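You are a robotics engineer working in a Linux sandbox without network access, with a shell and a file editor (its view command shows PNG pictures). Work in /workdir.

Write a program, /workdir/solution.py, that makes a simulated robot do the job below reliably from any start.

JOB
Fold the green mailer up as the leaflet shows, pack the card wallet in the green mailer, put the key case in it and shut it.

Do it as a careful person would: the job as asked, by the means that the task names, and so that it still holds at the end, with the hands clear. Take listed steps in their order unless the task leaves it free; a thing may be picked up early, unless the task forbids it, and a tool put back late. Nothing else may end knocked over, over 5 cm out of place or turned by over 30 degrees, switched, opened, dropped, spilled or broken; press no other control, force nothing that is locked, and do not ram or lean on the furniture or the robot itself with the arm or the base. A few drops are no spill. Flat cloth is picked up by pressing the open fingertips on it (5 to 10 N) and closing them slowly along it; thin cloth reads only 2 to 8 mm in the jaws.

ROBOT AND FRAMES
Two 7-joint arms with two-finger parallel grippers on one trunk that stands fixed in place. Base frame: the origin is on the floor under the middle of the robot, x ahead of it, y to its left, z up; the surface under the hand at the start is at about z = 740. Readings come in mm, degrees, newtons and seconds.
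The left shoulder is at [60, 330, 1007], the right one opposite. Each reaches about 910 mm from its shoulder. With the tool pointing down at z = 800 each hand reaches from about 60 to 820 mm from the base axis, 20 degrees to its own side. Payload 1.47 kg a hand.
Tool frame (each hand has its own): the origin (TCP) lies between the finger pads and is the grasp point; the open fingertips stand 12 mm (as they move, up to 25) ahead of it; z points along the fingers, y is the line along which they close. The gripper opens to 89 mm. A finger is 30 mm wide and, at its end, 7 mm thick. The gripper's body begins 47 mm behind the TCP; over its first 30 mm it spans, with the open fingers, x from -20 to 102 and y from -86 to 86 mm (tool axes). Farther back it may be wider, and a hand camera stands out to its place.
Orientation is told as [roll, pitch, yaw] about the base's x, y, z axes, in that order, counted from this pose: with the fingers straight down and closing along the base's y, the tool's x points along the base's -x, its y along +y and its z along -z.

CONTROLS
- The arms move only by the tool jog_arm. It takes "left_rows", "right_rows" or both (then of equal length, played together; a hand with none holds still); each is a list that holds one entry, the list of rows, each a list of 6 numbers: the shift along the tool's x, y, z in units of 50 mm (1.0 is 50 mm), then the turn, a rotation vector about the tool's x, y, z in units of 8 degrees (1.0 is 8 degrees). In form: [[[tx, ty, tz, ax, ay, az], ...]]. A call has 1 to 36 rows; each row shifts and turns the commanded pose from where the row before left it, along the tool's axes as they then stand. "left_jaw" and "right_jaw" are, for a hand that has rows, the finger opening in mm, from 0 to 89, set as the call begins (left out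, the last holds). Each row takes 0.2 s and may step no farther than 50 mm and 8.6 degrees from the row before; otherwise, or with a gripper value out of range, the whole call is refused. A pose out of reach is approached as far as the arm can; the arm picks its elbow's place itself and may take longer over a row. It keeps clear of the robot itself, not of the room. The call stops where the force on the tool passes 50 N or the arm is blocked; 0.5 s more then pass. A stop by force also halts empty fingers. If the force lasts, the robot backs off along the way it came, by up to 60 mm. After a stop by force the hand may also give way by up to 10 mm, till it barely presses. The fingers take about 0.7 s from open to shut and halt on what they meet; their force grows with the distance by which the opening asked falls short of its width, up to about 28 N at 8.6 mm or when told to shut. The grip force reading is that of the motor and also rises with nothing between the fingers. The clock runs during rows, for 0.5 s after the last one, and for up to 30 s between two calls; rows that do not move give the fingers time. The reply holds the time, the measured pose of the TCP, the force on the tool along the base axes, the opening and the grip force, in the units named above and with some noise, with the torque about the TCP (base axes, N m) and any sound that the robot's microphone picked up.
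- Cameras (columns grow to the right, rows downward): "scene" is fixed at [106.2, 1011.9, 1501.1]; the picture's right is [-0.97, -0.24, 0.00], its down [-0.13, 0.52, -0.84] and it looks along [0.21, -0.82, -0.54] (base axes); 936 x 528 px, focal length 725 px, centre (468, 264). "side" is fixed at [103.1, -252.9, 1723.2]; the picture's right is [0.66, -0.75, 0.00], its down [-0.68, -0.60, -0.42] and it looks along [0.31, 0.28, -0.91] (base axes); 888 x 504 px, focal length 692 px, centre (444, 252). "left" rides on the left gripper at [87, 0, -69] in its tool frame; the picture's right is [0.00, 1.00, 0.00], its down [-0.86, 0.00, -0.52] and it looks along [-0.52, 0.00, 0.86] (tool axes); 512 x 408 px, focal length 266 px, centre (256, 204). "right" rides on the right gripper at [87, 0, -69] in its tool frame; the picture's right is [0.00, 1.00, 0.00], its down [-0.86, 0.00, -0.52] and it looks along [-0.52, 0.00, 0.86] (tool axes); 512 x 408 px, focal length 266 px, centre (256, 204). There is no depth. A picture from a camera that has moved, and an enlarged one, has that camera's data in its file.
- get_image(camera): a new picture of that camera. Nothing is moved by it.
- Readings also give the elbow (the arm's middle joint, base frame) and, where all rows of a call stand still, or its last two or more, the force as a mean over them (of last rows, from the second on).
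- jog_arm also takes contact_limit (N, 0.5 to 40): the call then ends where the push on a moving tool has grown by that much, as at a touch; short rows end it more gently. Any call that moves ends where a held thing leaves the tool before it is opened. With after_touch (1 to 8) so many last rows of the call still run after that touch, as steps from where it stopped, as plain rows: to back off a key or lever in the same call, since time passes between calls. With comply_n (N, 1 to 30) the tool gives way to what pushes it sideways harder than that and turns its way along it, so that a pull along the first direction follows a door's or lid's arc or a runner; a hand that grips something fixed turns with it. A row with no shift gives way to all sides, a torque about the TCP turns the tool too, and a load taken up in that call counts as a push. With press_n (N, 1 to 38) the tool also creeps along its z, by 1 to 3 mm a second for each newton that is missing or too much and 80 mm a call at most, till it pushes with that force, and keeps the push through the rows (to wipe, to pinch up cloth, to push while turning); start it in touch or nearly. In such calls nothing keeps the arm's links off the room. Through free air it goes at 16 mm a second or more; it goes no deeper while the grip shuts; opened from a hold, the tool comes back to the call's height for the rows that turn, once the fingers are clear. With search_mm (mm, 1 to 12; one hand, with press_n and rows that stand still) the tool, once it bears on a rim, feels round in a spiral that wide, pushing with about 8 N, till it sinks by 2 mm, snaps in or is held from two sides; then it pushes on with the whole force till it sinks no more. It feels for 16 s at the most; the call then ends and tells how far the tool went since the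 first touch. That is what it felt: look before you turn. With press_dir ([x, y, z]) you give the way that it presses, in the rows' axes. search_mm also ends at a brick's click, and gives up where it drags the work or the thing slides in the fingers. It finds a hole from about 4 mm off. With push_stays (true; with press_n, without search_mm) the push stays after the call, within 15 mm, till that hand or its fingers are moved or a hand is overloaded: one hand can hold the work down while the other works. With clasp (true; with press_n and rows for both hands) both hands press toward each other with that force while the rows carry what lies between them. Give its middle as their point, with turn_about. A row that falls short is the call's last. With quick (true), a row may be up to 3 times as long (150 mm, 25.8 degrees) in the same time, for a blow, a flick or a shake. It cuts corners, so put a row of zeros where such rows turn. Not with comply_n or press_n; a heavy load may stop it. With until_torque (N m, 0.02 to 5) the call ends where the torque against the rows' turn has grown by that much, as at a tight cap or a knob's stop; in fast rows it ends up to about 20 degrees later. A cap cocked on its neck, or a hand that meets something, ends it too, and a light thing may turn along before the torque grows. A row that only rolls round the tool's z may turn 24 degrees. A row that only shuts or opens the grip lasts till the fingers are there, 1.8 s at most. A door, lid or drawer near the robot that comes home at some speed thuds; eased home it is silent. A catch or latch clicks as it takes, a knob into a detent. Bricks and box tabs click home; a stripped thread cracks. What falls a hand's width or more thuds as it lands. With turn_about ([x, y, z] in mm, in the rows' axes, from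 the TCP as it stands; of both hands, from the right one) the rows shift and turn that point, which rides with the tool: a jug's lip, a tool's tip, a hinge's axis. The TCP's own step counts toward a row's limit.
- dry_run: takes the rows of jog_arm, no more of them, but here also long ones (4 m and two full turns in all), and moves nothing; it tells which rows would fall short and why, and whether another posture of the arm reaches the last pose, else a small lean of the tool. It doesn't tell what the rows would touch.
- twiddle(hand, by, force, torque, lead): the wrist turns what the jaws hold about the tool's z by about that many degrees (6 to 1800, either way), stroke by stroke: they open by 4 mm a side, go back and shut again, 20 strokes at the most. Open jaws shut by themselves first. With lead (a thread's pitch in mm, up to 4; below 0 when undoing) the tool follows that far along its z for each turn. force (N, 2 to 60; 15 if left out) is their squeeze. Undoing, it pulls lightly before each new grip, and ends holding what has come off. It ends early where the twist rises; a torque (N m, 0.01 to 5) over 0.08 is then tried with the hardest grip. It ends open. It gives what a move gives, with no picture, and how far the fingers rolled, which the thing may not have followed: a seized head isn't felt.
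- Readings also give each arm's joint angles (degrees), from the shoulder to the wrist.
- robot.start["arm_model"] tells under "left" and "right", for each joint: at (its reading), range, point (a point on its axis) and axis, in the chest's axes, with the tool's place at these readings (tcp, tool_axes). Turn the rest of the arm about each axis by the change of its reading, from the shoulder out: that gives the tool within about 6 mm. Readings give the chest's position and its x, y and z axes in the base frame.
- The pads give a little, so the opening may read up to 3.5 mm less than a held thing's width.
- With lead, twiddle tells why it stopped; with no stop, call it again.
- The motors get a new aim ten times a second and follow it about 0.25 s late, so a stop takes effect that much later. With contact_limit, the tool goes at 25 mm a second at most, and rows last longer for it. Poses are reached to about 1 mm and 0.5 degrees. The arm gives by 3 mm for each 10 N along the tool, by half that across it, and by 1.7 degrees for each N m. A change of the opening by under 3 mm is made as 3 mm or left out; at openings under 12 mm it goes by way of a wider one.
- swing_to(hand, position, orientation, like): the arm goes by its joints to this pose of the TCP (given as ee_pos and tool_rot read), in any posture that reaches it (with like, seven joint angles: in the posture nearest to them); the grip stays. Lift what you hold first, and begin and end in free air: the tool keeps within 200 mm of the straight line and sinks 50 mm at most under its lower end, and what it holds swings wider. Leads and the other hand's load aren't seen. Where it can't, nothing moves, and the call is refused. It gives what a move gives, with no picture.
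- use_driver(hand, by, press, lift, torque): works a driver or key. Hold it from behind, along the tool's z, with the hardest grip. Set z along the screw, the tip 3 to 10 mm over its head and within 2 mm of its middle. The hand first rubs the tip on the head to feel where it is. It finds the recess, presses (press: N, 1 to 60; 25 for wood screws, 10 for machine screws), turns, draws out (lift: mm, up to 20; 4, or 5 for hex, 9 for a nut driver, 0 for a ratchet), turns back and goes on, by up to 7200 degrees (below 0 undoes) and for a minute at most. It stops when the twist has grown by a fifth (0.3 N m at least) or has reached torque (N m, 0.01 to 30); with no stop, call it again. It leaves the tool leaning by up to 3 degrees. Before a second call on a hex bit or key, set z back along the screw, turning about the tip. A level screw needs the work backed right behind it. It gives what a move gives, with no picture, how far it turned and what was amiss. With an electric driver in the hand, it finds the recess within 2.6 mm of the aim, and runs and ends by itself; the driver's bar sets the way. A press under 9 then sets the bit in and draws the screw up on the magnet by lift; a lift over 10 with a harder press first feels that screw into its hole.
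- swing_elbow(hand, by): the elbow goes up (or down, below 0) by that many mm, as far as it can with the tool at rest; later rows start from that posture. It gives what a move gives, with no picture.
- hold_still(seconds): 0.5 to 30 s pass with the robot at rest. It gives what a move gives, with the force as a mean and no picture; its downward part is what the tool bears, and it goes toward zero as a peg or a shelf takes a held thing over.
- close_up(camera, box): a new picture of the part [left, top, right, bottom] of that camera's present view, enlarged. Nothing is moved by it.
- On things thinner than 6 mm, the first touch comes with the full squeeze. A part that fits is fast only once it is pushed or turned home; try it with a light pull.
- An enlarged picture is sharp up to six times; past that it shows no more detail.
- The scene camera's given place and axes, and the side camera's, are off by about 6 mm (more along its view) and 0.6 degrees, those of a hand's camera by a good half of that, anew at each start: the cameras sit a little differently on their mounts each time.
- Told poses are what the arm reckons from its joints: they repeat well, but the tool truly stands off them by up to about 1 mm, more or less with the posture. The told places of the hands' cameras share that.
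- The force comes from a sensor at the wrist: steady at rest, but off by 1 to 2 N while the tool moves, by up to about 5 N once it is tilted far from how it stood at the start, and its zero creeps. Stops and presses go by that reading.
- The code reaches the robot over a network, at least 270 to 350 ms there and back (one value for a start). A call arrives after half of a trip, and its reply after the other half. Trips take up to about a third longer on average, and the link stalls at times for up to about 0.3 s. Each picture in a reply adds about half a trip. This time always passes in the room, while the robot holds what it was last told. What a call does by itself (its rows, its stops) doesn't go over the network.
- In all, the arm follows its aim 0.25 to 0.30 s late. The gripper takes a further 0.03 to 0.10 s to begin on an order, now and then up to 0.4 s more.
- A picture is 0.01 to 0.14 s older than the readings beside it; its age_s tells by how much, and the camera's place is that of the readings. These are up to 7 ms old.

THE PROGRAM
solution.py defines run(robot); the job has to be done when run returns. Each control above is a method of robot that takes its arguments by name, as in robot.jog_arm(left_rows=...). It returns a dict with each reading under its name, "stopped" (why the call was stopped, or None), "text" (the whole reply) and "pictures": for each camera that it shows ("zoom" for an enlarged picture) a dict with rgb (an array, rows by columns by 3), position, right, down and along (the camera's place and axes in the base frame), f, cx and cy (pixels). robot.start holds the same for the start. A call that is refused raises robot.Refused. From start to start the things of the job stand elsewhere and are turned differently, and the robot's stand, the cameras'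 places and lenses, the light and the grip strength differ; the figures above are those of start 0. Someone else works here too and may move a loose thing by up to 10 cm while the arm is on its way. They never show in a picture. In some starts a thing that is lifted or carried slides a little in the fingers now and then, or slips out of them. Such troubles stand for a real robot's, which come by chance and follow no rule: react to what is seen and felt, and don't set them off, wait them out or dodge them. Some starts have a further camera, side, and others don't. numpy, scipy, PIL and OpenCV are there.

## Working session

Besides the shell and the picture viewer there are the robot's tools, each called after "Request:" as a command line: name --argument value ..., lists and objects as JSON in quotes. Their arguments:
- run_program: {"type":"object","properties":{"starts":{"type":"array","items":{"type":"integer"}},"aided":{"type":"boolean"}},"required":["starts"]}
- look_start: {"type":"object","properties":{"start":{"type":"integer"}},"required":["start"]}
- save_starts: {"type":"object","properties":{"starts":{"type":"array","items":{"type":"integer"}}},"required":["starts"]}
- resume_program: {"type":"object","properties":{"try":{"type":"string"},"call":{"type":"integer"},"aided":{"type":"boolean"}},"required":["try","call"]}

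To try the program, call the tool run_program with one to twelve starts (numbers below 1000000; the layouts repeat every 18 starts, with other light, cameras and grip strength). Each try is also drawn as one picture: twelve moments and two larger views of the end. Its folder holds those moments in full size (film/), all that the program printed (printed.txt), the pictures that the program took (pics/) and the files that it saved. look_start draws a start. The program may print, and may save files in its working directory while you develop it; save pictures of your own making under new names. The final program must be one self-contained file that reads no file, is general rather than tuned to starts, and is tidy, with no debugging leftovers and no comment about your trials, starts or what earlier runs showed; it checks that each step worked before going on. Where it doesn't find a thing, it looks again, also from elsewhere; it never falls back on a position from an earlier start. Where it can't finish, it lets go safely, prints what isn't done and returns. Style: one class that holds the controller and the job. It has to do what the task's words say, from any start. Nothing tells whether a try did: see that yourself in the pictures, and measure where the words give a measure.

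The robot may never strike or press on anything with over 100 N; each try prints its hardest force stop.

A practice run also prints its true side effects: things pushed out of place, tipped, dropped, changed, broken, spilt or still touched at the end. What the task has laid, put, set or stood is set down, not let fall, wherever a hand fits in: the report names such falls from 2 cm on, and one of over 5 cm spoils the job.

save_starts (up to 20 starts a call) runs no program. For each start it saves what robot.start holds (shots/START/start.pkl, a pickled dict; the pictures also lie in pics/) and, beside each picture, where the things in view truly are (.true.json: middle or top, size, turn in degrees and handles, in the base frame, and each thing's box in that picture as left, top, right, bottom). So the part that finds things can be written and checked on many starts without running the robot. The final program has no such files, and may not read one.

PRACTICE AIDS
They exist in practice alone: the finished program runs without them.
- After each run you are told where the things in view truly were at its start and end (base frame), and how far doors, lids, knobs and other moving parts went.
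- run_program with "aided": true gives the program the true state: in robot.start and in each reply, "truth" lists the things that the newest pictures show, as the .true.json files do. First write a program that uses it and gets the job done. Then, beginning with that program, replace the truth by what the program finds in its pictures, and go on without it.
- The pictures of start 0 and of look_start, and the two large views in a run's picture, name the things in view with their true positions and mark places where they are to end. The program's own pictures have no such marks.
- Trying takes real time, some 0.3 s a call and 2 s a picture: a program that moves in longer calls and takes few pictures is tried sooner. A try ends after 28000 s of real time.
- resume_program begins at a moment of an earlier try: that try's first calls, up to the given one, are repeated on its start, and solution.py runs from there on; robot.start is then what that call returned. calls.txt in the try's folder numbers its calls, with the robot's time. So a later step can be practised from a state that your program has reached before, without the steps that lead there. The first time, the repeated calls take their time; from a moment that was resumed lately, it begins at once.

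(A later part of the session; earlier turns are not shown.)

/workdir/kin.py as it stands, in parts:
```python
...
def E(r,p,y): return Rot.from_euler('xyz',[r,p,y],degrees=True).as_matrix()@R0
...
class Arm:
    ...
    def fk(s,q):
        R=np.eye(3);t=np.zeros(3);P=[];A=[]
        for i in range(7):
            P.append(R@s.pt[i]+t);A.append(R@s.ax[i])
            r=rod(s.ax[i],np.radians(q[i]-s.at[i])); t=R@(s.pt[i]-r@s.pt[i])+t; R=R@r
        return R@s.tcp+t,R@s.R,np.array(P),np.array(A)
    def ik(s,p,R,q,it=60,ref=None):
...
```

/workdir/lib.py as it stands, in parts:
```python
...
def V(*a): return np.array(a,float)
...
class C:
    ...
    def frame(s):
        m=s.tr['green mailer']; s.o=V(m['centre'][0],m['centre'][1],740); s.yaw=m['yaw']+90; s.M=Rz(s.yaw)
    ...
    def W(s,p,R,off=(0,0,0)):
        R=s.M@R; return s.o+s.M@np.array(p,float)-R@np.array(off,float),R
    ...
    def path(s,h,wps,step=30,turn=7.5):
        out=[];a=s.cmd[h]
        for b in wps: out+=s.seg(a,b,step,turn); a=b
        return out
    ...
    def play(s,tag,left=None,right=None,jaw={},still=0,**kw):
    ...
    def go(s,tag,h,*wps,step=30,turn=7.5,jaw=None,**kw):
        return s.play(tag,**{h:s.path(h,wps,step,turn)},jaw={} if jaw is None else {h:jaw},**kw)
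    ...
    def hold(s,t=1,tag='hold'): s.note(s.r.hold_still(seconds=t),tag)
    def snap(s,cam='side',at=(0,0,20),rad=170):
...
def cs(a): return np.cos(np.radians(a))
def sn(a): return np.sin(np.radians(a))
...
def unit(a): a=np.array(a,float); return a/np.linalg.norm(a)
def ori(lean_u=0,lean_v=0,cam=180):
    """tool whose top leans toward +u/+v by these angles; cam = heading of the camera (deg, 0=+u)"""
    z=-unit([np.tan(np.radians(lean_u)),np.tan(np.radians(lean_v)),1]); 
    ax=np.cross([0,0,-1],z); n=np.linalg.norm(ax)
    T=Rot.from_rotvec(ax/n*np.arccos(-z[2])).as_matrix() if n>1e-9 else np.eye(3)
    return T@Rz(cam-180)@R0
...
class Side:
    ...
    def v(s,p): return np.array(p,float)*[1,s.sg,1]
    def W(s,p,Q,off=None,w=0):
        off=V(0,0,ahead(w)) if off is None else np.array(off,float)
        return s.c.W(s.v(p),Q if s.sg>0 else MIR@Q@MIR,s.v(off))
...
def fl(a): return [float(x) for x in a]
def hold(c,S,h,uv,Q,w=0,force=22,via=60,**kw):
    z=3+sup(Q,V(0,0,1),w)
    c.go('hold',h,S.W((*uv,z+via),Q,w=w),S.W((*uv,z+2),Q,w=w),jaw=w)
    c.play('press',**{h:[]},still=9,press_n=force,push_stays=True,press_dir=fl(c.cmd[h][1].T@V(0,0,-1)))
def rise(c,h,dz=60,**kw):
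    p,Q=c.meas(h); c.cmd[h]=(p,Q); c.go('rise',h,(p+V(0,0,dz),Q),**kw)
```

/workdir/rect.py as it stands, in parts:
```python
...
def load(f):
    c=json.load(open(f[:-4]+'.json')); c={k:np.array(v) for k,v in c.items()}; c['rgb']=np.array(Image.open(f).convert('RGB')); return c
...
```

```bash
cd /workdir; cat geo.py | head -80; cat kin.py; cat rect.py; cat mont.py
```

```text
import json,pickle
import numpy as np
from collections import defaultdict
acc=defaultdict(list)
for s in range(18):
    th={}
    for c in ['scene','side','left','right']:
        d=json.load(open(f'shots/{s}/pics/000_{c}.true.json'))
        for t in d['things']: th[t['name']]=t
    m=th['green mailer']; c=np.array(m['centre']); a=np.radians(m['yaw']+90)
    R=np.array([[np.cos(a),np.sin(a),0],[-np.sin(a),np.cos(a),0],[0,0,1]])
    for n,t in th.items():
        if 'mailer ' in n:
            for k in ['centre','pivot','top']:
                if k in t: acc[n[13:],k].append(R@(np.array(t[k])-c))
            if 'handles' in t: acc[n[13:],'handle'].append(R@(np.array(t['handles'][0])-c))
            if 'axis' in t: acc[n[13:],'axis'].append(R@(np.array(t['axis'])))
            if n[13:]=='t': print(t)
for k in sorted(acc): print(k,len(acc[k]),np.mean(acc[k],0).round(1))
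import pickle,numpy as np
from scipy.spatial.transform import Rotation as Rot
R0=np.diag([-1.,1,-1])
def E(r,p,y): return Rot.from_euler('xyz',[r,p,y],degrees=True).as_matrix()@R0
def rod(a,t):
    K=np.array([[0,-a[2],a[1]],[a[2],0,-a[0]],[-a[1],a[0],0]]); return np.eye(3)+np.sin(t)*K+(1-np.cos(t))*K@K
class Arm:
    def __init__(s,st,h):
        m=st['arm_model'][h]; s.at=np.array(m['at']); s.rng=np.array(m['range']); c=np.array(st['chest position'])
        s.pt=np.array(m['point'])+c; s.ax=np.array(m['axis']); s.ax/=np.linalg.norm(s.ax,axis=1)[:,None]; s.tcp=np.array(m['tcp'])+c; s.R=np.array(m['tool_axes']).T
    def fk(s,q):
        R=np.eye(3);t=np.zeros(3);P=[];A=[]
        for i in range(7):
            P.append(R@s.pt[i]+t);A.append(R@s.ax[i])
            r=rod(s.ax[i],np.radians(q[i]-s.at[i])); t=R@(s.pt[i]-r@s.pt[i])+t; R=R@r
        return R@s.tcp+t,R@s.R,np.array(P),np.array(A)
    def ik(s,p,R,q,it=60,ref=None):
        q=np.array(q,float)
        for k in range(it):
            x,X,P,A=s.fk(q)
            e=np.r_[(p-x)/200,Rot.from_matrix(R@X.T).as_rotvec()]
            if np.abs(e).max()<1e-3 and (ref is None or k>it//2): break
            J=np.vstack([np.cross(A,x-P).T/200,A.T])
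            Ji=J.T@np.linalg.inv(J@J.T+1e-4*np.eye(6))
            dq=Ji@e
            if ref is not None and k<it//2: dq+=(np.eye(7)-Ji@J)@np.radians(ref-q)*0.3
            dq=np.degrees(dq); dq*=min(1,20/np.abs(dq).max())
            q=np.clip(q+dq,s.rng[:,0],s.rng[:,1])
        return q,np.abs(e).max()
if __name__=='__main__':
    st=pickle.load(open('shots/13/start.pkl','rb'))
    np.set_printoptions(precision=0,suppress=True,linewidth=150)
    for h in ['left','right']:
        a=Arm(st,h); x,X,P,A=a.fk(np.zeros(7)); print(h,x,'\n',X.round(2).tolist(),'\n',P.round(0).tolist(),'\n',A.round(2).tolist())
    for s in range(18):
        t=pickle.load(open(f'shots/{s}/start.pkl','rb')); print(s,t['left_joint angles'],t['right_joint angles'])
import json,cv2,numpy as np
from PIL import Image
def load(f):
    c=json.load(open(f[:-4]+'.json')); c={k:np.array(v) for k,v in c.items()}; c['rgb']=np.array(Image.open(f).convert('RGB')); return c
def proj(c,P):
    d=P-c['position']; z=d@c['along']
    return np.stack([c['cx']+c['f']*(d@c['right'])/z, c['cy']+c['f']*(d@c['down'])/z],-1)
def rect(c,cen,yaw,ur,vr,s,z=743):
    a=np.radians(yaw); U=np.array([np.cos(a),np.sin(a),0]);V=np.array([-np.sin(a),np.cos(a),0])
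    u=np.arange(ur[1],ur[0],-1/s); v=np.arange(vr[1],vr[0],-1/s)
    P=np.array([cen[0],cen[1],z])+u[:,None,None]*U+v[None,:,None]*V
    q=proj(c,P).astype(np.float32)-0.5
    return cv2.remap(c['rgb'],q[...,0],q[...,1],cv2.INTER_CUBIC)
if __name__=='__main__':
    c=load('runs/003_start13/pics/004_left.png'); c2=load('runs/003_start13/pics/006_left.png')
    s=3
    a=rect(c,(447,29),0.4,(-130,290),(-230,230),s); b=rect(c2,(447,29),0.4,(-130,290),(-230,230),s)
    a[:int(250*s)]=b[:int(250*s)]
    for u in range(-120,290,20):
        cv2.line(a,(0,int((290-u)*s)),(a.shape[1],int((290-u)*s)),(255,255,0) if u%100==0 else (200,200,200),1); cv2.putText(a,str(u),(2,int((290-u)*s)),0,0.5,(0,0,0))
    for v in range(-220,230,20):
        cv2.line(a,(int((230-v)*s),0),(int((230-v)*s),a.shape[0]),(255,255,0) if v%100==0 else (200,200,200),1); cv2.putText(a,str(v),(int((230-v)*s),12),0,0.5,(0,0,0))
    Image.fromarray(a).save('/tmp/a.png')
import sys
from PIL import Image
def mont(fs,out='/tmp/a.png',cols=3,w=None):
    ims=[Image.open(f).convert('RGB') for f in fs]
    if w: ims=[i.resize((w,int(i.size[1]*w/i.size[0])),Image.LANCZOS) for i in ims]
    W=max(i.size[0] for i in ims); H=max(i.size[1] for i in ims)
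    M=Image.new('RGB',(W*min(cols,len(ims)),H*((len(ims)+cols-1)//cols)))
    for k,i in enumerate(ims): M.paste(i,((k%cols)*W,(k//cols)*H))
    M.save(out)
if __name__=='__main__':
    mont(sys.argv[3:],cols=int(sys.argv[1]),w=int(sys.argv[2]) or None)
```

View /workdir/start0/pics/000_side.png

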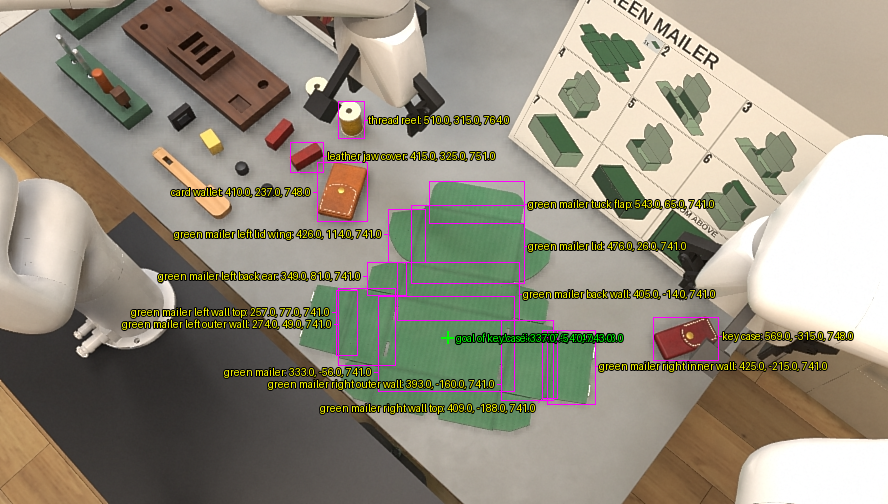

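View /workdir/start0/pics/000_scene.png

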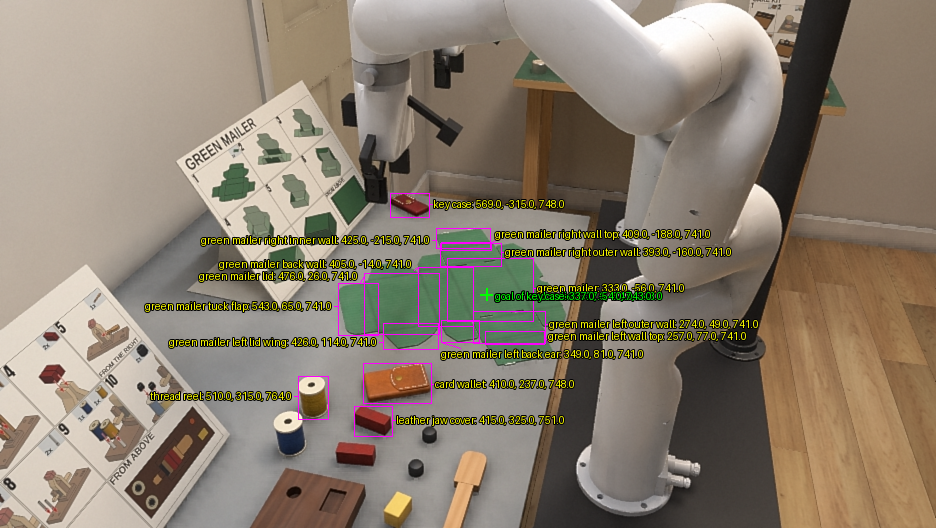

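```bash
cd /workdir; ls runs; cat runs/010*/log.txt | cut -c1-220; python3 - <<'E'
import json
d=json.load(open('shots/13/pics/000_side.true.json'))
for t in d['things']:
    print({k:v for k,v in t.items() if k!='box'})
E
```

```text
002_start17
003_start13
004_start13
005_start13
006_start13
007_start13
008_start13
009_start13
010_start13
1 up t=4 | l [34.9 -4.9 58.1] F[-0.1  1.4 -1.1] w0 | r [-151.2  -60.1   99.1] F[ 0.3 -0.1  0. ] w0 || 
2 hold t=5 | l [35.2 -4.6 25. ] F[ 0.3  1.1 -0.6] w0 || 
3 press t=8 | l [35.3 -5.5 24. ] F[-5.7  8.1 23.8] w0 || 
4 low t=11 | r [-132.   -22.    24.3] F[ 0.2 -1.7  3.6] w0 || 
5 edge t=13 | r [-125.3  -21.9   24.4] F[-1.9 -0.8  3.5] w0 ||  box[ 2.  -1.  -0.5]0
6 push t=16 | r [-122.1  -21.7   24.6] F[-12.9  -2.4   7.3] w0 ||  box[ 4.  -1.  -0.5]0
7 lift t=18 | r [-118.3  -22.5   26.3] F[-12.9  -1.5   0.1] w0 || F2 box[ 8.  -2.  -0.5]1
8 lift t=21 | r [-115.   -22.2   31.8] F[-14.4  -2.1  -0.9] w0 || F7 box[10.  -2.  -0.5]1
9 lift t=23 | r [-114.   -22.5   37.1] F[-14.7  -1.8  -1. ] w0 || F12 box[11.  -2.  -0.5]1
10 lift t=25 | r [-112.5  -22.4   42.9] F[-14.3  -2.2  -0. ] w0 || F18 box[11.  -2.  -0.5]1
11 lift t=27 | r [-110.2  -22.3   49.2] F[-14.4  -2.7   1.7] w0 || F25 box[11.  -2.  -0.5]1
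12 lift t=30 | r [-106.6  -22.3   56.1] F[-13.4  -2.8   3.3] w0 || F33 box[11.  -2.  -0.5]1
13 snap scene B0 F33 rfe0 rbe0 ro0 lbe0 lo0 L-0 lfe0 rt-0 lt0 rw0
14 back t=34 | r [-130.8  -21.1   46.6] F[ 0.4 -0.1  0.1] w0 || F12
15 hold t=36 | l [30.4 -4.4 23.8] F[ 4.6  4.1 27.2] w0 | r [-130.8  -21.1   46.6] F[ 0.4 -0.1  0. ] w0 || F12
16 hold t=47 | l [30.3 -4.5 23.8] F[ 4.4  4.1 27.3] w0 | r [-130.8  -21.1   46.6] F[ 0.3 -0.1  0. ] w0 || F12
17 press t=50 | l [30.2 -4.5 23.8] F[ 4.9  3.3 25. ] w0 || F12
18 in t=55 | r [-126.2  -29.6   23.5] F[-15.6  -1.8   2.6] w0 || F10
19 push10 t=57 | r [-117.5  -29.    25.6] F[-18.9  -2.7   3.9] w0 || F12 box[ 8.   0.9 -0.5]0
20 push20 t=59 | r [-115.1  -28.7   33.4] F[-16.5  -2.3   4. ] w0 || F20 box[ 8.   0.9 -0.5]0
21 push30 t=62 | r [-111.9  -29.1   41.1] F[-16.8  -2.9   5.2] w0 || F29 box[ 8.   0.9 -0.5]0
22 push40 t=64 | r [-107.4  -28.7   48.6] F[-17.   -3.5   7. ] w0 || F38 box[ 8.   0.9 -0.5]0
23 push50 t=66 | r [-100.1  -28.9   56.4] F[-14.8  -3.7   9.8] w0 || F48 box[ 8.   0.9 -0.5]0
24 push60 t=68 | r [-93.  -28.8  62. ] F[-13.8  -4.4  12.9] w0 || F57 box[ 8.   0.9 -0.5]0
25 push70 t=70 | r [-82.7 -29.   67.6] F[-10.8  -4.2  13.9] w0 || F69 box[ 8.   0.9 -0.5]0
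26 push80 t=73 | r [-74.2 -28.4  67.9] F[-5.5 -0.4  7. ] w0 || F79 box[ 8.   0.9 -0.5]0
27 push90 t=75 | r [-65.5 -28.3  68.5] F[-4.   0.6  6. ] w0 || F89 box[ 8.   0.9 -0.5]0
28 rel80 t=77 | r [-72.5 -28.4  67.7] F[-2.8  0.5  5.2] w0 || F82 box[ 8.   0.9 -0.5]0
29 rel70 t=80 | r [-80.5 -28.2  65.7] F[-3.9 -0.6  7.1] w0 || F74 box[ 8.   0.9 -0.5]0
30 rel60 t=82 | r [-88.4 -28.3  62.6] F[-5.6 -1.1  9.2] w0 || F65 box[ 8.   0.9 -0.5]0
31 rel50 t=84 | r [-95.4 -28.4  58.3] F[-7.6 -2.2 11.5] w0 || F57 box[ 8.   0.9 -0.5]0
32 rel40 t=86 | r [-102.6  -28.3   53.5] F[-11.9  -3.5  14. ] w0 || F48 box[ 8.   0.9 -0.5]0
33 rel30 t=88 | r [-110.2  -28.4   45.8] F[-17.4  -4.7  15. ] w0 || F38 box[ 8.   0.9 -0.5]0
34 hold t=90 | l [33.7 -2.8 24. ] F[ 9.4  4.1 23.8] w0 | r [-110.1  -28.3   45.8] F[-17.2  -4.8  14.4] w0 || F38 box[ 8.   0.9 -0.5]0
35 hold t=101 | l [33.7 -2.8 24. ] F[ 9.5  3.9 23.8] w0 | r [-110.   -28.3   45.8] F[-16.9  -4.7  14.4] w0 || F38 box[ 8.   0.9 -0.5]0
36 push80 t=106 | r [-72.5 -28.   67.7] F[-3.8  0.1  6.4] w0 || F82 box[ 8.   0.9 -0.5]0
37 push90 t=109 | r [-64.  -28.1  68.3] F[-3.5  0.5  6. ] w0 || F90 box[ 8.   0.9 -0.5]0
38 push100 t=111 | r [-56.9 -28.3  67.1] F[-2.8  1.   3.8] w0 || F99 box[ 8.   0.9 -0.5]0
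39 push110 t=113 | r [-49.8 -28.4  65.1] F[-2.7  1.5  2.2] w0 || F108 box[ 8.   0.9 -0.5]0
40 rel t=120 | r [-95.1 -29.6  50.1] F[-0.   0.5 -0.3] w0 || F59 box[ 8.   0.9 -0.5]0
41 hold t=122 | l [33.3 -2.8 24. ] F[ 8.3  4.1 24.7] w0 | r [-95.1 -29.6  50.1] F[-0.   0.5 -0.3] w0 || F59 box[ 8.   0.9 -0.5]0
42 hold t=132 | l [33.1 -2.9 24. ] F[ 8.1  4.  24.8] w0 | r [-95.1 -29.7  50.1] F[-0.   0.5 -0.3] w0 || F59 box[ 7.   0.9 -0.5]0
43 push80 t=136 | r [-73.1 -29.8  63.7] F[-1.5 -0.1 -0.5] w0 || F84 box[ 7.   0.9 -0.5]0
44 push90 t=139 | r [-65.2 -30.1  64.2] F[-2.3  0.9 -0.5] w0 || F92 box[ 7.   0.9 -0.5]0
45 push100 t=141 | r [-57.3 -30.2  63.7] F[-2.9  0.8 -0.8] w0 || F101 box[ 7.   0.9 -0.5]0
46 push110 t=143 | r [-50.4 -30.3  62.7] F[-3.5  0.3  0.3] w0 || F108 box[ 7.   0.9 -0.5]0
47 push120 t=146 | r [-42.5 -30.3  59.5] F[-3.6 -0.1  0.5] w0 || F119 box[ 7.   0.9 -0.5]0
48 push130 t=148 | r [-36.1 -30.5  56. ] F[-4.   0.5  0.3] w0 || F128 box[ 7.   0.9 -0.5]0
49 rel t=155 | r [-96.1 -29.5  48.6] F[-0.3  0.4 -0. ] w0 || F72 box[ 7.   0.9 -0.5]0
50 hold t=157 | l [32.6 -3.3 24. ] F[ 7.4  3.9 25. ] w0 | r [-96.1 -29.5  48.6] F[-0.3  0.4 -0. ] w0 || F72 box[ 7.   0.9 -0.5]0
51 hold t=168 | l [32.3 -3.4 24. ] F[ 7.   4.1 25.2] w0 | r [-96.1 -29.5  48.6] F[-0.3  0.3 -0. ] w0 || F72 box[ 7.   0.9 -0.5]0
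52 push80 t=172 | r [-73.6 -30.5  61.5] F[-1.2  0.2 -0.8] w0 || F84 box[ 7.   0.9 -0.5]0
53 push90 t=174 | r [-66.1 -30.   62.8] F[-1.6  0.5 -0.7] w0 || F92 box[ 7.   0.9 -0.5]0
54 push100 t=177 | r [-58.2 -30.2  62.1] F[-1.8  0.5 -0.7] w0 || F101 box[ 7.   0.9 -0.5]0
55 push110 t=179 | r [-50.8 -30.3  60.8] F[-2.2  0.5  0.8] w0 || F109 box[ 7.   0.9 -0.5]0
56 push120 t=181 | r [-44.  -30.3  58. ] F[-3.1  0.5  0.4] w0 || F119 box[ 7.   0.9 -0.5]0
57 push130 t=183 | r [-37.5 -30.   53.9] F[-3.2  0.1  1.3] w0 || F129 box[ 7.   0.9 -0.5]0
58 push140 t=186 | r [-32.6 -30.1  49.6] F[-6.2 -1.1  3.8] w0 || F137 rfe-5 lfe-5 box[ 7.   0.9 -0.5]0
59 push150 t=188 | r [-29.1 -30.2  45.3] F[-9.5 -3.9 10.3] w0 || F145 rfe-22 lfe-22 box[ 7.   0.9 -0.5]0
60 rel t=196 | r [-97.3 -29.6  49.5] F[0.1 0.4 0.1] w0 || F83 rfe-8 lfe-8 box[ 7.   0.9 -0.5]0
61 rel t=197 | r [-97.3 -29.6  49.6] F[0.1 0.3 0.1] w0 || F83 rfe-8 lfe-8 box[ 7.   0.9 -0.5]0
62 hold t=199 | l [32.1 -3.6 24. ] F[ 6.   4.1 25.5] w0 | r [-97.4 -29.6  49.6] F[0.  0.3 0.1] w0 || F83 rfe-8 lfe-8 box[ 7.   0.9 -0.5]0
63 hold t=210 | l [31.9 -3.7 24. ] F[ 5.9  4.  25.5] w0 | r [-97.4 -29.6  49.6] F[0.  0.3 0.1] w0 || F83 rfe-8 lfe-8 box[ 7.   0.9 -0.5]0
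64 hold t=241 | l [31.4 -4.  24. ] F[ 5.5  3.9 25.5] w0 | r [-97.3 -29.6  49.6] F[-0.1  0.4  0.2] w0 || F83 rfe-8 lfe-8 box[ 6.   0.9 -0.5]0
65 snap scene F83 B0 rfe-8 ro0 rbe0 lo0 lbe0 L-0 lfe-8 rt-0 lt0 rw0
{'name': 'green mailer', 'centre': [447.0, 29.0, 741.0], 'size': [181.0, 108.0, 3.0], 'yaw': -90.0, 'tilt': 0, 'foot_top_z': [740.0, 743.0]}
{'name': 'card wallet', 'centre': [654.0, 285.0, 748.0], 'size': [58.0, 96.0, 16.0], 'yaw': 105.0, 'tilt': 0, 'foot_top_z': [740.0, 756.0]}
{'name': 'green mailer inside', 'top': [451.0, 29.0, 743.0], 'size': [137.0, 81.0], 'yaw': -90.0}
{'name': 'key case', 'centre': [582.0, -198.0, 748.0], 'size': [42.0, 88.0, 16.0], 'yaw': -7.0, 'tilt': 0, 'foot_top_z': [740.0, 756.0]}
{'name': 'thread reel', 'centre': [610.0, 415.0, 764.0], 'size': [38.0, 38.0, 49.0], 'yaw': -90.0, 'tilt': 0, 'foot_top_z': [740.0, 789.0]}
{'name': 'green mailer right inner wall', 'centre': [449.0, -155.0, 741.0], 'handles': [[449.0, -176.0, 741.0]], 'moves': 'turns', 'axis': [-1.0, -0.01, 0.0], 'pivot': [449.0, -126.0, 741.0], 'now': 0.0, 'shut_open': [90.0, 0.0]}
{'name': 'leather jaw cover', 'centre': [515.0, 425.0, 751.0], 'size': [18.0, 51.0, 23.0], 'yaw': -102.0, 'tilt': 0, 'foot_top_z': [740.0, 763.0]}
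{'name': 'green mailer right back ear', 'centre': [530.0, -81.0, 741.0], 'handles': [[526.0, -100.0, 741.0]], 'moves': 'turns', 'axis': [-1.0, -0.01, 0.0], 'pivot': [532.0, -58.0, 741.0], 'now': 0.0, 'shut_open': [90.0, 0.0]}
{'name': 'green mailer right wall top', 'centre': [449.0, -123.0, 741.0], 'moves': 'turns', 'axis': [-1.0, -0.01, 0.0], 'pivot': [449.0, -120.0, 741.0], 'now': 0.0, 'shut_open': [90.0, 0.0]}
{'name': 'green mailer right lid wing', 'centre': [613.0, -70.0, 741.0], 'handles': [[624.0, -90.0, 741.0]], 'moves': 'turns', 'axis': [-1.0, -0.01, 0.0], 'pivot': [611.0, -49.0, 741.0], 'now': 0.0, 'shut_open': [90.0, 0.0]}
{'name': 'thread reel', 'centre': [610.0, 490.0, 764.0], 'size': [38.0, 38.0, 49.0], 'yaw': -90.0, 'tilt': 0, 'foot_top_z': [740.0, 789.0]}
{'name': 'green mailer right outer wall', 'centre': [448.0, -91.0, 741.0], 'moves': 'turns', 'axis': [-1.0, -0.01, 0.0], 'pivot': [448.0, -62.0, 741.0], 'now': -0.0, 'shut_open': [90.0, 0.0]}
{'name': 'leather jaw cover', 'centre': [515.0, 490.0, 751.0], 'size': [18.0, 51.0, 23.0], 'yaw': -82.0, 'tilt': 0, 'foot_top_z': [740.0, 763.0]}
{'name': 'pin knob', 'centre': [430.0, 428.0, 749.0], 'size': [21.0, 21.0, 18.0], 'yaw': 90.0, 'tilt': 0, 'foot_top_z': [740.0, 758.0]}
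{'name': 'green mailer left inner wall', 'centre': [446.0, 213.0, 741.0], 'handles': [[446.0, 234.0, 741.0]], 'moves': 'turns', 'axis': [1.0, 0.01, 0.0], 'pivot': [446.0, 185.0, 741.0], 'now': 0.0, 'shut_open': [90.0, 0.0]}
{'name': 'pin knob', 'centre': [430.0, 490.0, 749.0], 'size': [21.0, 21.0, 18.0], 'yaw': 90.0, 'tilt': 0, 'foot_top_z': [740.0, 758.0]}
```

```bash
cd /workdir; cat > steps.py <<'E'
def back_wall(c,S):
    P,H=S.h,S.o
    n=unit([0.945,0.327,0]); e=V(202,106,0)
    Q=ori(0,0,180+19)
    c.play('pre',**{P:c.path(P,[S.W(e+n*22+V(0,0,120),Q)]),H:c.path(H,[S.W((-25,25,120),ori(-15,-25))])},jaw={P:0,H:0})
    hold(c,S,H,(-25,25),ori(-15,-25),via=20)
    c.frame()
    c.go('low',P,S.W(e+n*22+V(0,0,10),Q),S.W(e+n*20+V(0,0,-.7),Q),S.W(e+n*15+V(0,0,-.7),Q),step=20,still=1)
    d=fl(c.cmd[P][1].T@c.M@S.v(-n))
    c.play('push',**{P:[]},still=8,press_n=8,press_dir=d,push_stays=True)
    p,Qw=c.cmd[P]
    c.play('lift',**{P:[(p+c.M@V(-148*(1-cs(a)),0,148*sn(a)),Qw) for a in np.linspace(1.5,27,18)]},press_n=8,press_dir=d)
    c.frame()
    def at(a):
        k=np.clip((a-27)/30,0,1); Q=ori(0,25*k,199-19*k); d=20*k
        nn=n*(1-k)+V(1,0,0)*k
        if a<=90: p=V(54+148*cs(a)+1.5*sn(a),106,1.5+148*sn(a)-d)+nn*15
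        else: p=V(54+128*cs(a)+1.5+15,106,1.5+128*sn(a))
        return S.W(p-V(0,8*k,0),Q)
    c.go('arc',P,*[at(a) for a in range(32,63,5)],step=8)
    c.go('arc',P,*[at(a) for a in range(66,111,4)],step=12)
    c.snap('scene',(50,0,80),300)
    c.go('rel',P,*[at(a) for a in range(100,69,-10)],S.W((150,170,150),ori(0,25)),step=20)
    rise(c,H,40)
def back_wall2(c,S):
    P,H=S.h,S.o
    Q=ori(0,-20,-90)
    c.play('pre',**{H:c.path(H,[S.W((-10,-100,100),ori(0,-20,150)),S.W((-10,-140,100),ori(0,-20,90)),S.W((-10,-165,100),ori(0,-20,0)),S.W((0,-165,60),Q)]),P:c.path(P,[S.W((190,120,240),ori()),S.W((215,0,240),ori())])})
    hold(c,S,H,(0,-165),Q,w=70,via=20)
    c.frame()
    def at(a):
        r=np.interp(a,[90,140],[196,52])
        if a<=90: p=V(54+216*cs(a)+16.5,0,1.5+216*sn(a)-20)
        else: p=V(54+r*cs(a)+1.5*sn(a)+15,0,1.5+r*sn(a)-1.5*cs(a))
        return S.W(p,ori())
    c.go('arc',P,*[at(a) for a in range(50,91,5)],step=20)
    c.go('arc',P,*[at(a) for a in range(95,141,5)],step=20,still=2)
    c.snap('scene',(0,0,60),300)
    for top in (146,152,158):
        c.go('arc%d'%top,P,*[at(a) for a in range(140,top+1,2)],step=4,still=2)
        c.go('rel',P,*[at(a) for a in range(top-6,110,-6)],step=20,still=2)
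    c.go('rel',P,*[at(a) for a in range(110,64,-5)],step=20,still=2)
    rise(c,P,50); rise(c,H,60)
E
cat > e1.py <<'E'
def run(robot):
    c=C(robot); S=Side(c,1)
    back_wall(c,S); back_wall2(c,S)
E
cat lib.py steps.py e1.py > solution.py; python3 -c "import solution"
```

```text
(no output)
```

Request:
run_program --starts '[13]' --aided true

```text
start 13: the program crashed; ended at 32 s after 13 calls; force stops 0; side effects: none; picture: runs/011_start13/film.png
truly, at the start (base frame, mm): green mailer middle [447.0, 29.0, 741.0], turned -90.0 degrees; card wallet middle [654.0, 285.0, 748.0], turned 105.0 degrees; green mailer inside top [451.0, 29.0, 743.0], turned -90.0 degrees; key case middle [582.0, -198.0, 748.0], turned -7.0 degrees; thread reel middle [610.0, 415.0, 764.0], turned -90.0 degrees; green mailer right inner wall middle [449.0, -155.0, 741.0], turned to 0.0 degrees (shut 90.0, open 0.0); leather jaw cover middle [515.0, 425.0, 751.0], turned -102.0 degrees; green mailer right back ear middle [530.0, -81.0, 741.0], turned to 0.0 degrees (shut 90.0, open 0.0); green mailer right wall top middle [449.0, -123.0, 741.0], turned to 0.0 degrees (shut 90.0, open 0.0); green mailer right lid wing middle [613.0, -70.0, 741.0], turned to 0.0 degrees (shut 90.0, open 0.0); thread reel middle [610.0, 490.0, 764.0], turned -90.0 degrees; green mailer right outer wall middle [448.0, -91.0, 741.0], turned to -0.0 degrees (shut 90.0, open 0.0); leather jaw cover middle [515.0, 490.0, 751.0], turned -82.0 degrees; pin knob middle [430.0, 428.0, 749.0], turned 90.0 degrees; green mailer left inner wall middle [446.0, 213.0, 741.0], turned to 0.0 degrees (shut 90.0, open 0.0); pin knob middle [430.0, 490.0, 749.0], turned 90.0 degrees
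truly, at the end (base frame, mm): green mailer middle [447.0, 30.0, 742.0], turned -89.0 degrees; card wallet middle [654.0, 285.0, 748.0], turned 105.0 degrees; green mailer inside top [451.0, 30.0, 743.0], turned -89.0 degrees; key case middle [582.0, -198.0, 748.0], turned -7.0 degrees; green mailer right outer wall middle [449.0, -90.0, 742.0], turned to 0.0 degrees (shut 90.0, open 0.0); green mailer right wall top middle [449.0, -122.0, 742.0], turned to -0.0 degrees (shut 90.0, open 0.0); green mailer right inner wall middle [450.0, -154.0, 742.0], turned to -0.0 degrees (shut 90.0, open 0.0); green mailer right front ear middle [367.0, -82.0, 742.0], turned to 0.0 degrees (shut 90.0, open 0.0); green mailer right back ear middle [530.0, -80.0, 742.0], turned to -0.0 degrees (shut 90.0, open 0.0); green mailer front wall middle [365.0, 29.0, 742.0], turned to 0.0 degrees (shut 90.0, open 0.0); green mailer back wall middle [531.0, 31.0, 743.0], turned to 2.2 degrees (shut 90.0, open 0.0); green mailer right lid wing middle [614.0, -69.0, 745.0], turned to -0.0 degrees (shut 90.0, open 0.0); green mailer lid middle [612.0, 32.0, 745.0], turned to -0.2 degrees (shut 90.0, open 0.0); mailer leaflet middle [845.0, 48.0, 873.0], turned -87.0 degrees; green mailer tuck flap middle [690.0, 33.0, 748.0], turned to -0.1 degrees (shut 90.0, open 0.0); green mailer left outer wall middle [446.0, 150.0, 742.0], turned to 0.0 degrees (shut 90.0, open 0.0)
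truly, parts that move: green mailer right inner wall turns from 90 (shut) to 0 (open) degrees: 0 at the start, 0 to 0 on the way, -0 at the end; green mailer right back ear turns from 90 (shut) to 0 (open) degrees: 0 at the start, 0 to 0 on the way, -0 at the end; green mailer right wall top turns from 90 (shut) to 0 (open) degrees: 0 at the start, 0 to 0 on the way, -0 at the end; green mailer right lid wing turns from 90 (shut) to 0 (open) degrees: 0 at the start, 0 to 0 on the way, -0 at the end; green mailer right outer wall turns from 90 (shut) to 0 (open) degrees: -0 at the start, -0 to -0 on the way, 0 at the end; green mailer left inner wall turns from 90 (shut) to 0 (open) degrees: 0 at the start, 0 to 0 on the way, -0 at the end; green mailer front wall turns from 90 (shut) to 0 (open) degrees: 0 at the start, 0 to 0 on the way, 0 at the end; green mailer left lid wing turns from 90 (shut) to 0 (open) degrees: 0 at the start, -0.1 to 9.4 on the way, -0.1 at the end
Traceback (most recent call last):
  File "solution.py", line 164, in run
    back_wall(c,S); back_wall2(c,S)
                    ~~~~~~~~~~^^^^^
  File "solution.py", line 146, in back_wall2
    c.play('pre',**{H:c.path(H,[S.W((-10,-100,100),ori(0,-20,150)),S.W((-10,-140,100),ori(0,-20,90)),S.W((-10,-165,100),ori(0,-20,0)),S.W((0,-165,60),Q)]),P:c.path(P,[S.W((190,120,240),ori()),S.W((215,0,240),ori())])})
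    ~~~~~~^^^^^^^^^^^^^^^^^^^^^^^^^^^^^^^^^^^^^^^^^^^^^^^^^^^^^^^^^^^^^^^^^^^^^^^^^^^^^^^^^^^^^^^^^^^^^^^^^^^^^^^^^^^^^^^^^^^^^^^^^^^^^^^^^^^^^^^^^^^^^^^^^^^^^^^^^^^^^^^^^^^^^^^^^^^^^^^^^^^^^^^^^^^^^^^^^^^^^^^^^^^^^^^^
  File "solution.py", line 64, in play
    r=s.r.jog_arm(**a,**kw)
Refused: row 1 steps farther than a row can; nothing moved
```

```bash
cd /workdir; cat $(ls -d runs/* | tail -1)/log.txt | cut -c1-220; ls runs/011*/ runs/011*/pics runs/011*/film
```

```text
1 pre t=3 | l [222.9 113.1 143.9] F[-0.1  0.1 -0.2] w0 | r [-30.8  13.7 141.2] F[-0.2  0.4  0.9] w0 || 
2 hold t=5 | r [-31.4  14.1  31.4] F[-0.1  0.4  0.9] w0 || 
3 press t=8 | r [-31.6  14.3  27.8] F[-3.4 -5.8 19. ] w0 || 
4 low t=10 | l [215.8 111.1  24.5] F[1.4 0.2 1.6] w0 || 
5 push t=13 | l [213.8 111.7  24.6] F[7.1 1.4 0.7] w0 || 
6 lift t=17 | l [197.1 111.6  90.9] F[5.5 2.2 0.7] w0 || lw9 B17 L13
7 arc t=21 | l [137.8 106.6 134.6] F[-0.3  1.3 -0.4] w0 || B2
8 arc t=24 | l [ 24.4 106.5 144.5] F[ 0.   1.  -0.6] w0 || B2
9 snap scene F0 lfe0 lo0 B2 rfe0 ro0 lt-0 lbe-0 li-0 rbe-0 rt-0 L-0
10 rel t=28 | l [148.2 178.6 172.7] F[-0.1  0.9 -0.8] w0 || B2
11 rise t=29 | r [-31.1  13.3  58. ] F[-0.1  0.4  0.8] w0 || B2
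12 pre t=32 | l [207.9  25.8 263.9] F[ 0.2  0.1 -0.1] w0 | r [  -9.9 -123.5  114.8] F[-0.2  0.2  0.8] w0 TXT left hand out of reach, approached as far as the arm can: row 8 (row 8: joint 1 at its end (1 is at the shoulde
   SHORT left [-7.6 25.6 -0.4] [175.7, -63.4, -93.8, 48.2, -66.8, 104.9, -133.0]
   SHORT right [-9.1 49.6 25.3] [-61.7, 32.9, 86.8, 138.6, -26.5, 34.4, -84.5]
runs/011_start13/:
calls.txt
film
film.png
log.txt
pics
printed.txt
solution.py

runs/011_start13/film:
00_0s.png
01_0s.png
02_8s.png
03_8s.png
04_13s.png
05_13s.png
06_21s.png
07_21s.png
08_28s.png
09_28s.png
10_32s.png
11_32s.png

runs/011_start13/pics:
000_left.json
000_left.png
000_right.json
000_right.png
000_scene.json
000_scene.png
000_side.json
000_side.png
012_zoom.json
012_zoom.png
```

View /workdir/runs/011_start13/film.png

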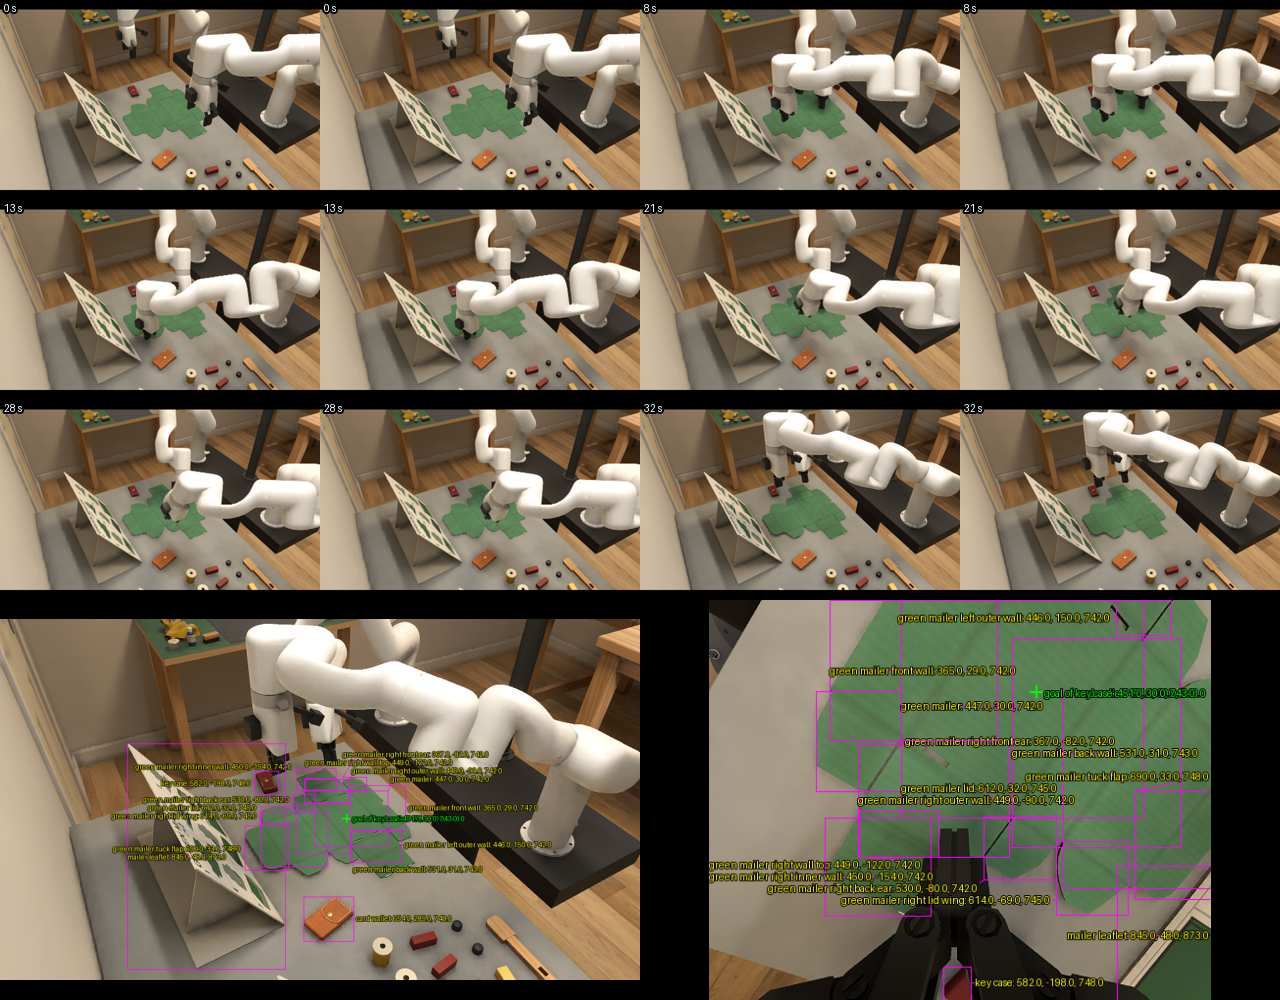

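```bash
cd /workdir; cat runs/011*/calls.txt | cut -c1-150; python3 - <<'E'
from kin import *
np.set_printoptions(precision=0,suppress=True,linewidth=150)
st=pickle.load(open('shots/13/start.pkl','rb'))
for h,q in (('left',[175.7, -63.4, -93.8, 48.2, -66.8, 104.9, -133.0]),('right',[-61.7, 32.9, 86.8, 138.6, -26.5, 34.4, -84.5])):
    a=Arm(st,h); print(a.rng.tolist(), a.at)
    x,X,P,A=a.fk(np.array(q)); print(h,x,P.round(0).tolist())
    x,X,P,A=a.fk(a.at); print(h,x,P.round(0).tolist())
    for p in ([650,130,765],[450,30,765],[330,0,765],[450,-150,765]):
        p=np.array(p,float)
        az=np.degrees(np.arctan2(p[1]-P[0][1],p[0]-60))
        q0=a.at.copy(); q0[0]+=q0[2]; q0[2]=0; q0[4]=0
        best=a.ik(p,E(0,0,0),q0,it=200,ref=q0*[1,0,0,1,0,1,1]); print(p,az.round(),best[0],round(best[1],4))
E
```

```text
1 3.1 s jog_arm
2 5.0 s jog_arm
3 7.6 s jog_arm
4 10.3 s jog_arm
5 12.7 s jog_arm
6 17.2 s jog_arm
7 20.8 s jog_arm
8 24.1 s jog_arm
9 24.4 s close_up
10 28.0 s jog_arm
11 29.2 s jog_arm
12 31.9 s jog_arm
[[-175.0, 175.0], [-116.0, 118.0], [-175.0, 175.0], [-3.0, 181.0], [-175.0, 175.0], [-95.0, 178.0], [-175.0, 175.0]] [ 105.  -45.  -81.  102.  -44.   88. -150.]
left [ 654.   59. 1004.] [[60.0, 330.0, 1007.0], [60.0, 330.0, 1007.0], [321.0, 350.0, 1138.0], [327.0, 297.0, 1135.0], [603.0, 114.0, 1251.0], [603.0, 114.0, 1251.0], [655.0, 59.0, 1154.0]]
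left [ 553.  345. 1015.] [[60.0, 330.0, 1007.0], [60.0, 330.0, 1007.0], [114.0, 529.0, 1215.0], [162.0, 510.0, 1221.0], [487.0, 383.0, 1262.0], [487.0, 383.0, 1262.0], [553.0, 345.0, 1165.0]]
[650. 130. 765.] -19.0 [  18.   44.    1.   88.   -1.   48. -161.] 0.0
[450.  30. 765.] -38.0 [  34.   23.    4.  124.   -3.   33. -141.] 0.0
[330.   0. 765.] -51.0 [  42.   14.    8.  138.   -4.   28. -126.] 0.0
[ 450. -150.  765.] -51.0 [  48.   43.    3.   90.   -3.   48. -127.] 0.0
[[-175.0, 175.0], [-116.0, 118.0], [-175.0, 175.0], [-3.0, 181.0], [-175.0, 175.0], [-95.0, 178.0], [-175.0, 175.0]] [ -56.   40.   86.  102.  -40.   79. -142.]
right [440. -94. 855.] [[60.0, -330.0, 1007.0], [60.0, -330.0, 1007.0], [136.0, -470.0, 1253.0], [183.0, -448.0, 1251.0], [386.0, -226.0, 1070.0], [386.0, -226.0, 1070.0], [441.0, -144.0, 996.0]]
right [ 572. -236.  975.] [[60.0, -330.0, 1007.0], [60.0, -330.0, 1007.0], [163.0, -485.0, 1233.0], [208.0, -459.0, 1231.0], [512.0, -283.0, 1222.0], [512.0, -283.0, 1222.0], [572.0, -236.0, 1124.0]]
[650. 130. 765.] 38.0 [  38.   80.    0.   22.   -0.   78. -142.] 0.1195
[450.  30. 765.] 43.0 [  39.   29.    4.  114.   -3.   37. -135.] 0.0
[330.   0. 765.] 51.0 [  43.   14.    7.  138.   -4.   28. -127.] 0.0
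[ 450. -150.  765.] 25.0 [  25.   14.   -0.  137.    0.   28. -155.] 0.0
```

```bash
cd /workdir; python3 - <<'E'
import pickle,numpy as np
np.set_printoptions(precision=0,suppress=True,linewidth=200)
for s in range(18):
    t=pickle.load(open(f'shots/{s}/start.pkl','rb'))
    print(s,np.array(t['left_ee_pos']),np.array(t['left_joint angles']),np.array(t['right_ee_pos']),np.array(t['right_joint angles']),np.array(t['chest position']))
E
```

```text
0 [ 442.  138. 1040.] [  45.  -10.  -16.  116.   -3.   74. -151.] [ 476. -315. 1049.] [  66.  -23.  -54.  116.  -18.   79. -162.] [   0.   -0. 1007.]
1 [ 444.  131. 1024.] [  48.   -9.  -20.  117.   -3.   72. -150.] [ 382. -262. 1081.] [  74.  -44.  -41.  124.  -27.   92. -139.] [  -0.   -0. 1007.]
2 [ 365.  143. 1077.] [  44.  -24.  -10.  122.   -4.   82. -144.] [ 438. -149. 1041.] [  66.  -15.  -36.  117.   -9.   75. -147.] [   0.   -0. 1007.]
3 [ 447.  122. 1055.] [  53.   -8.  -23.  111.   -3.   77. -149.] [ 417. -201. 1078.] [  80.  -31.  -46.  117.  -22.   86. -139.] [  -0.    0. 1007.]
4 [ 392.  246. 1047.] [  75.  -42.  -44.  128.  -28.   86. -138.] [455. -86. 987.] [  28.   -2.    4.  116.    0.   66. -148.] [  -0.    0. 1007.]
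5 [ 455.  340. 1055.] [-57. -25.  46. 119.  18.  80. 162.] [ 455.  -86. 1042.] [  26.   -3.    5.  108.    0.   75. -149.] [  -0.    0. 1007.]
6 [ 428.  176. 1063.] [  53.  -18.  -26.  117.   -8.   79. -150.] [ 559. -227.  987.] [ 122.  -44.  -87.  102.  -44.   83. -138.] [  -0.   -0. 1007.]
7 [ 416.  202. 1055.] [  38.  -20.  -16.  122.   -5.   78. -155.] [ 475. -241.  994.] [  76.  -19.  -58.  122.  -17.   69. -154.] [   0.   -0. 1007.]
8 [ 432.  163. 1006.] [  50.  -14.  -24.  124.   -6.   69. -151.] [ 460. -246.  974.] [  91.  -36.  -66.  126.  -34.   74. -140.] [  -0.    0. 1007.]
9 [618. 234. 977.] [ -29.   25.   48.   91.  -20.   72. -158.] [ 430. -172. 1013.] [  82.  -25.  -51.  124.  -20.   74. -140.] [   0.   -0. 1007.]
10 [453. 249. 974.] [  80.  -29.  -60.  128.  -27.   69. -146.] [ 441. -140. 1026.] [  83.  -17.  -51.  118.  -14.   74. -142.] [  -0.    0. 1007.]
11 [ 419.  195. 1020.] [  72.  -26.  -43.  126.  -18.   75. -143.] [ 491. -137.  975.] [  18.    0.    6.  115.    0.   64. -156.] [  -0.    0. 1007.]
12 [ 438.  148. 1040.] [  39.  -12.  -12.  117.   -2.   74. -152.] [ 433. -164. 1005.] [  67.  -17.  -38.  124.  -11.   70. -146.] [   0.    0. 1007.]
13 [ 553.  345. 1015.] [ 105.  -45.  -81.  102.  -44.   88. -150.] [ 572. -236.  975.] [ -56.   40.   86.  102.  -40.   79. -142.] [   0.   -0. 1007.]
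14 [488. 217. 988.] [  97.  -25.  -72.  119.  -25.   71. -145.] [ 521. -235.  995.] [ -74.   25.   97.  112.  -26.   73. -148.] [   0.   -0. 1007.]
15 [437. 152. 997.] [  40.  -12.  -13.  124.   -3.   67. -152.] [ 492. -288. 1031.] [  70.  -17.  -57.  115.  -15.   75. -162.] [   0.   -0. 1007.]
16 [ 425.  183. 1030.] [  39.  -17.  -15.  123.   -4.   73. -154.] [ 465. -163.  979.] [ 106.  -29.  -73.  120.  -29.   72. -134.] [  -0.    0. 1007.]
17 [ 428.  176. 1033.] [  73.  -22.  -43.  122.  -15.   76. -144.] [ 468. -149. 1016.] [ 103.  -21.  -69.  115.  -21.   74. -139.] [   0.   -0. 1007.]
```

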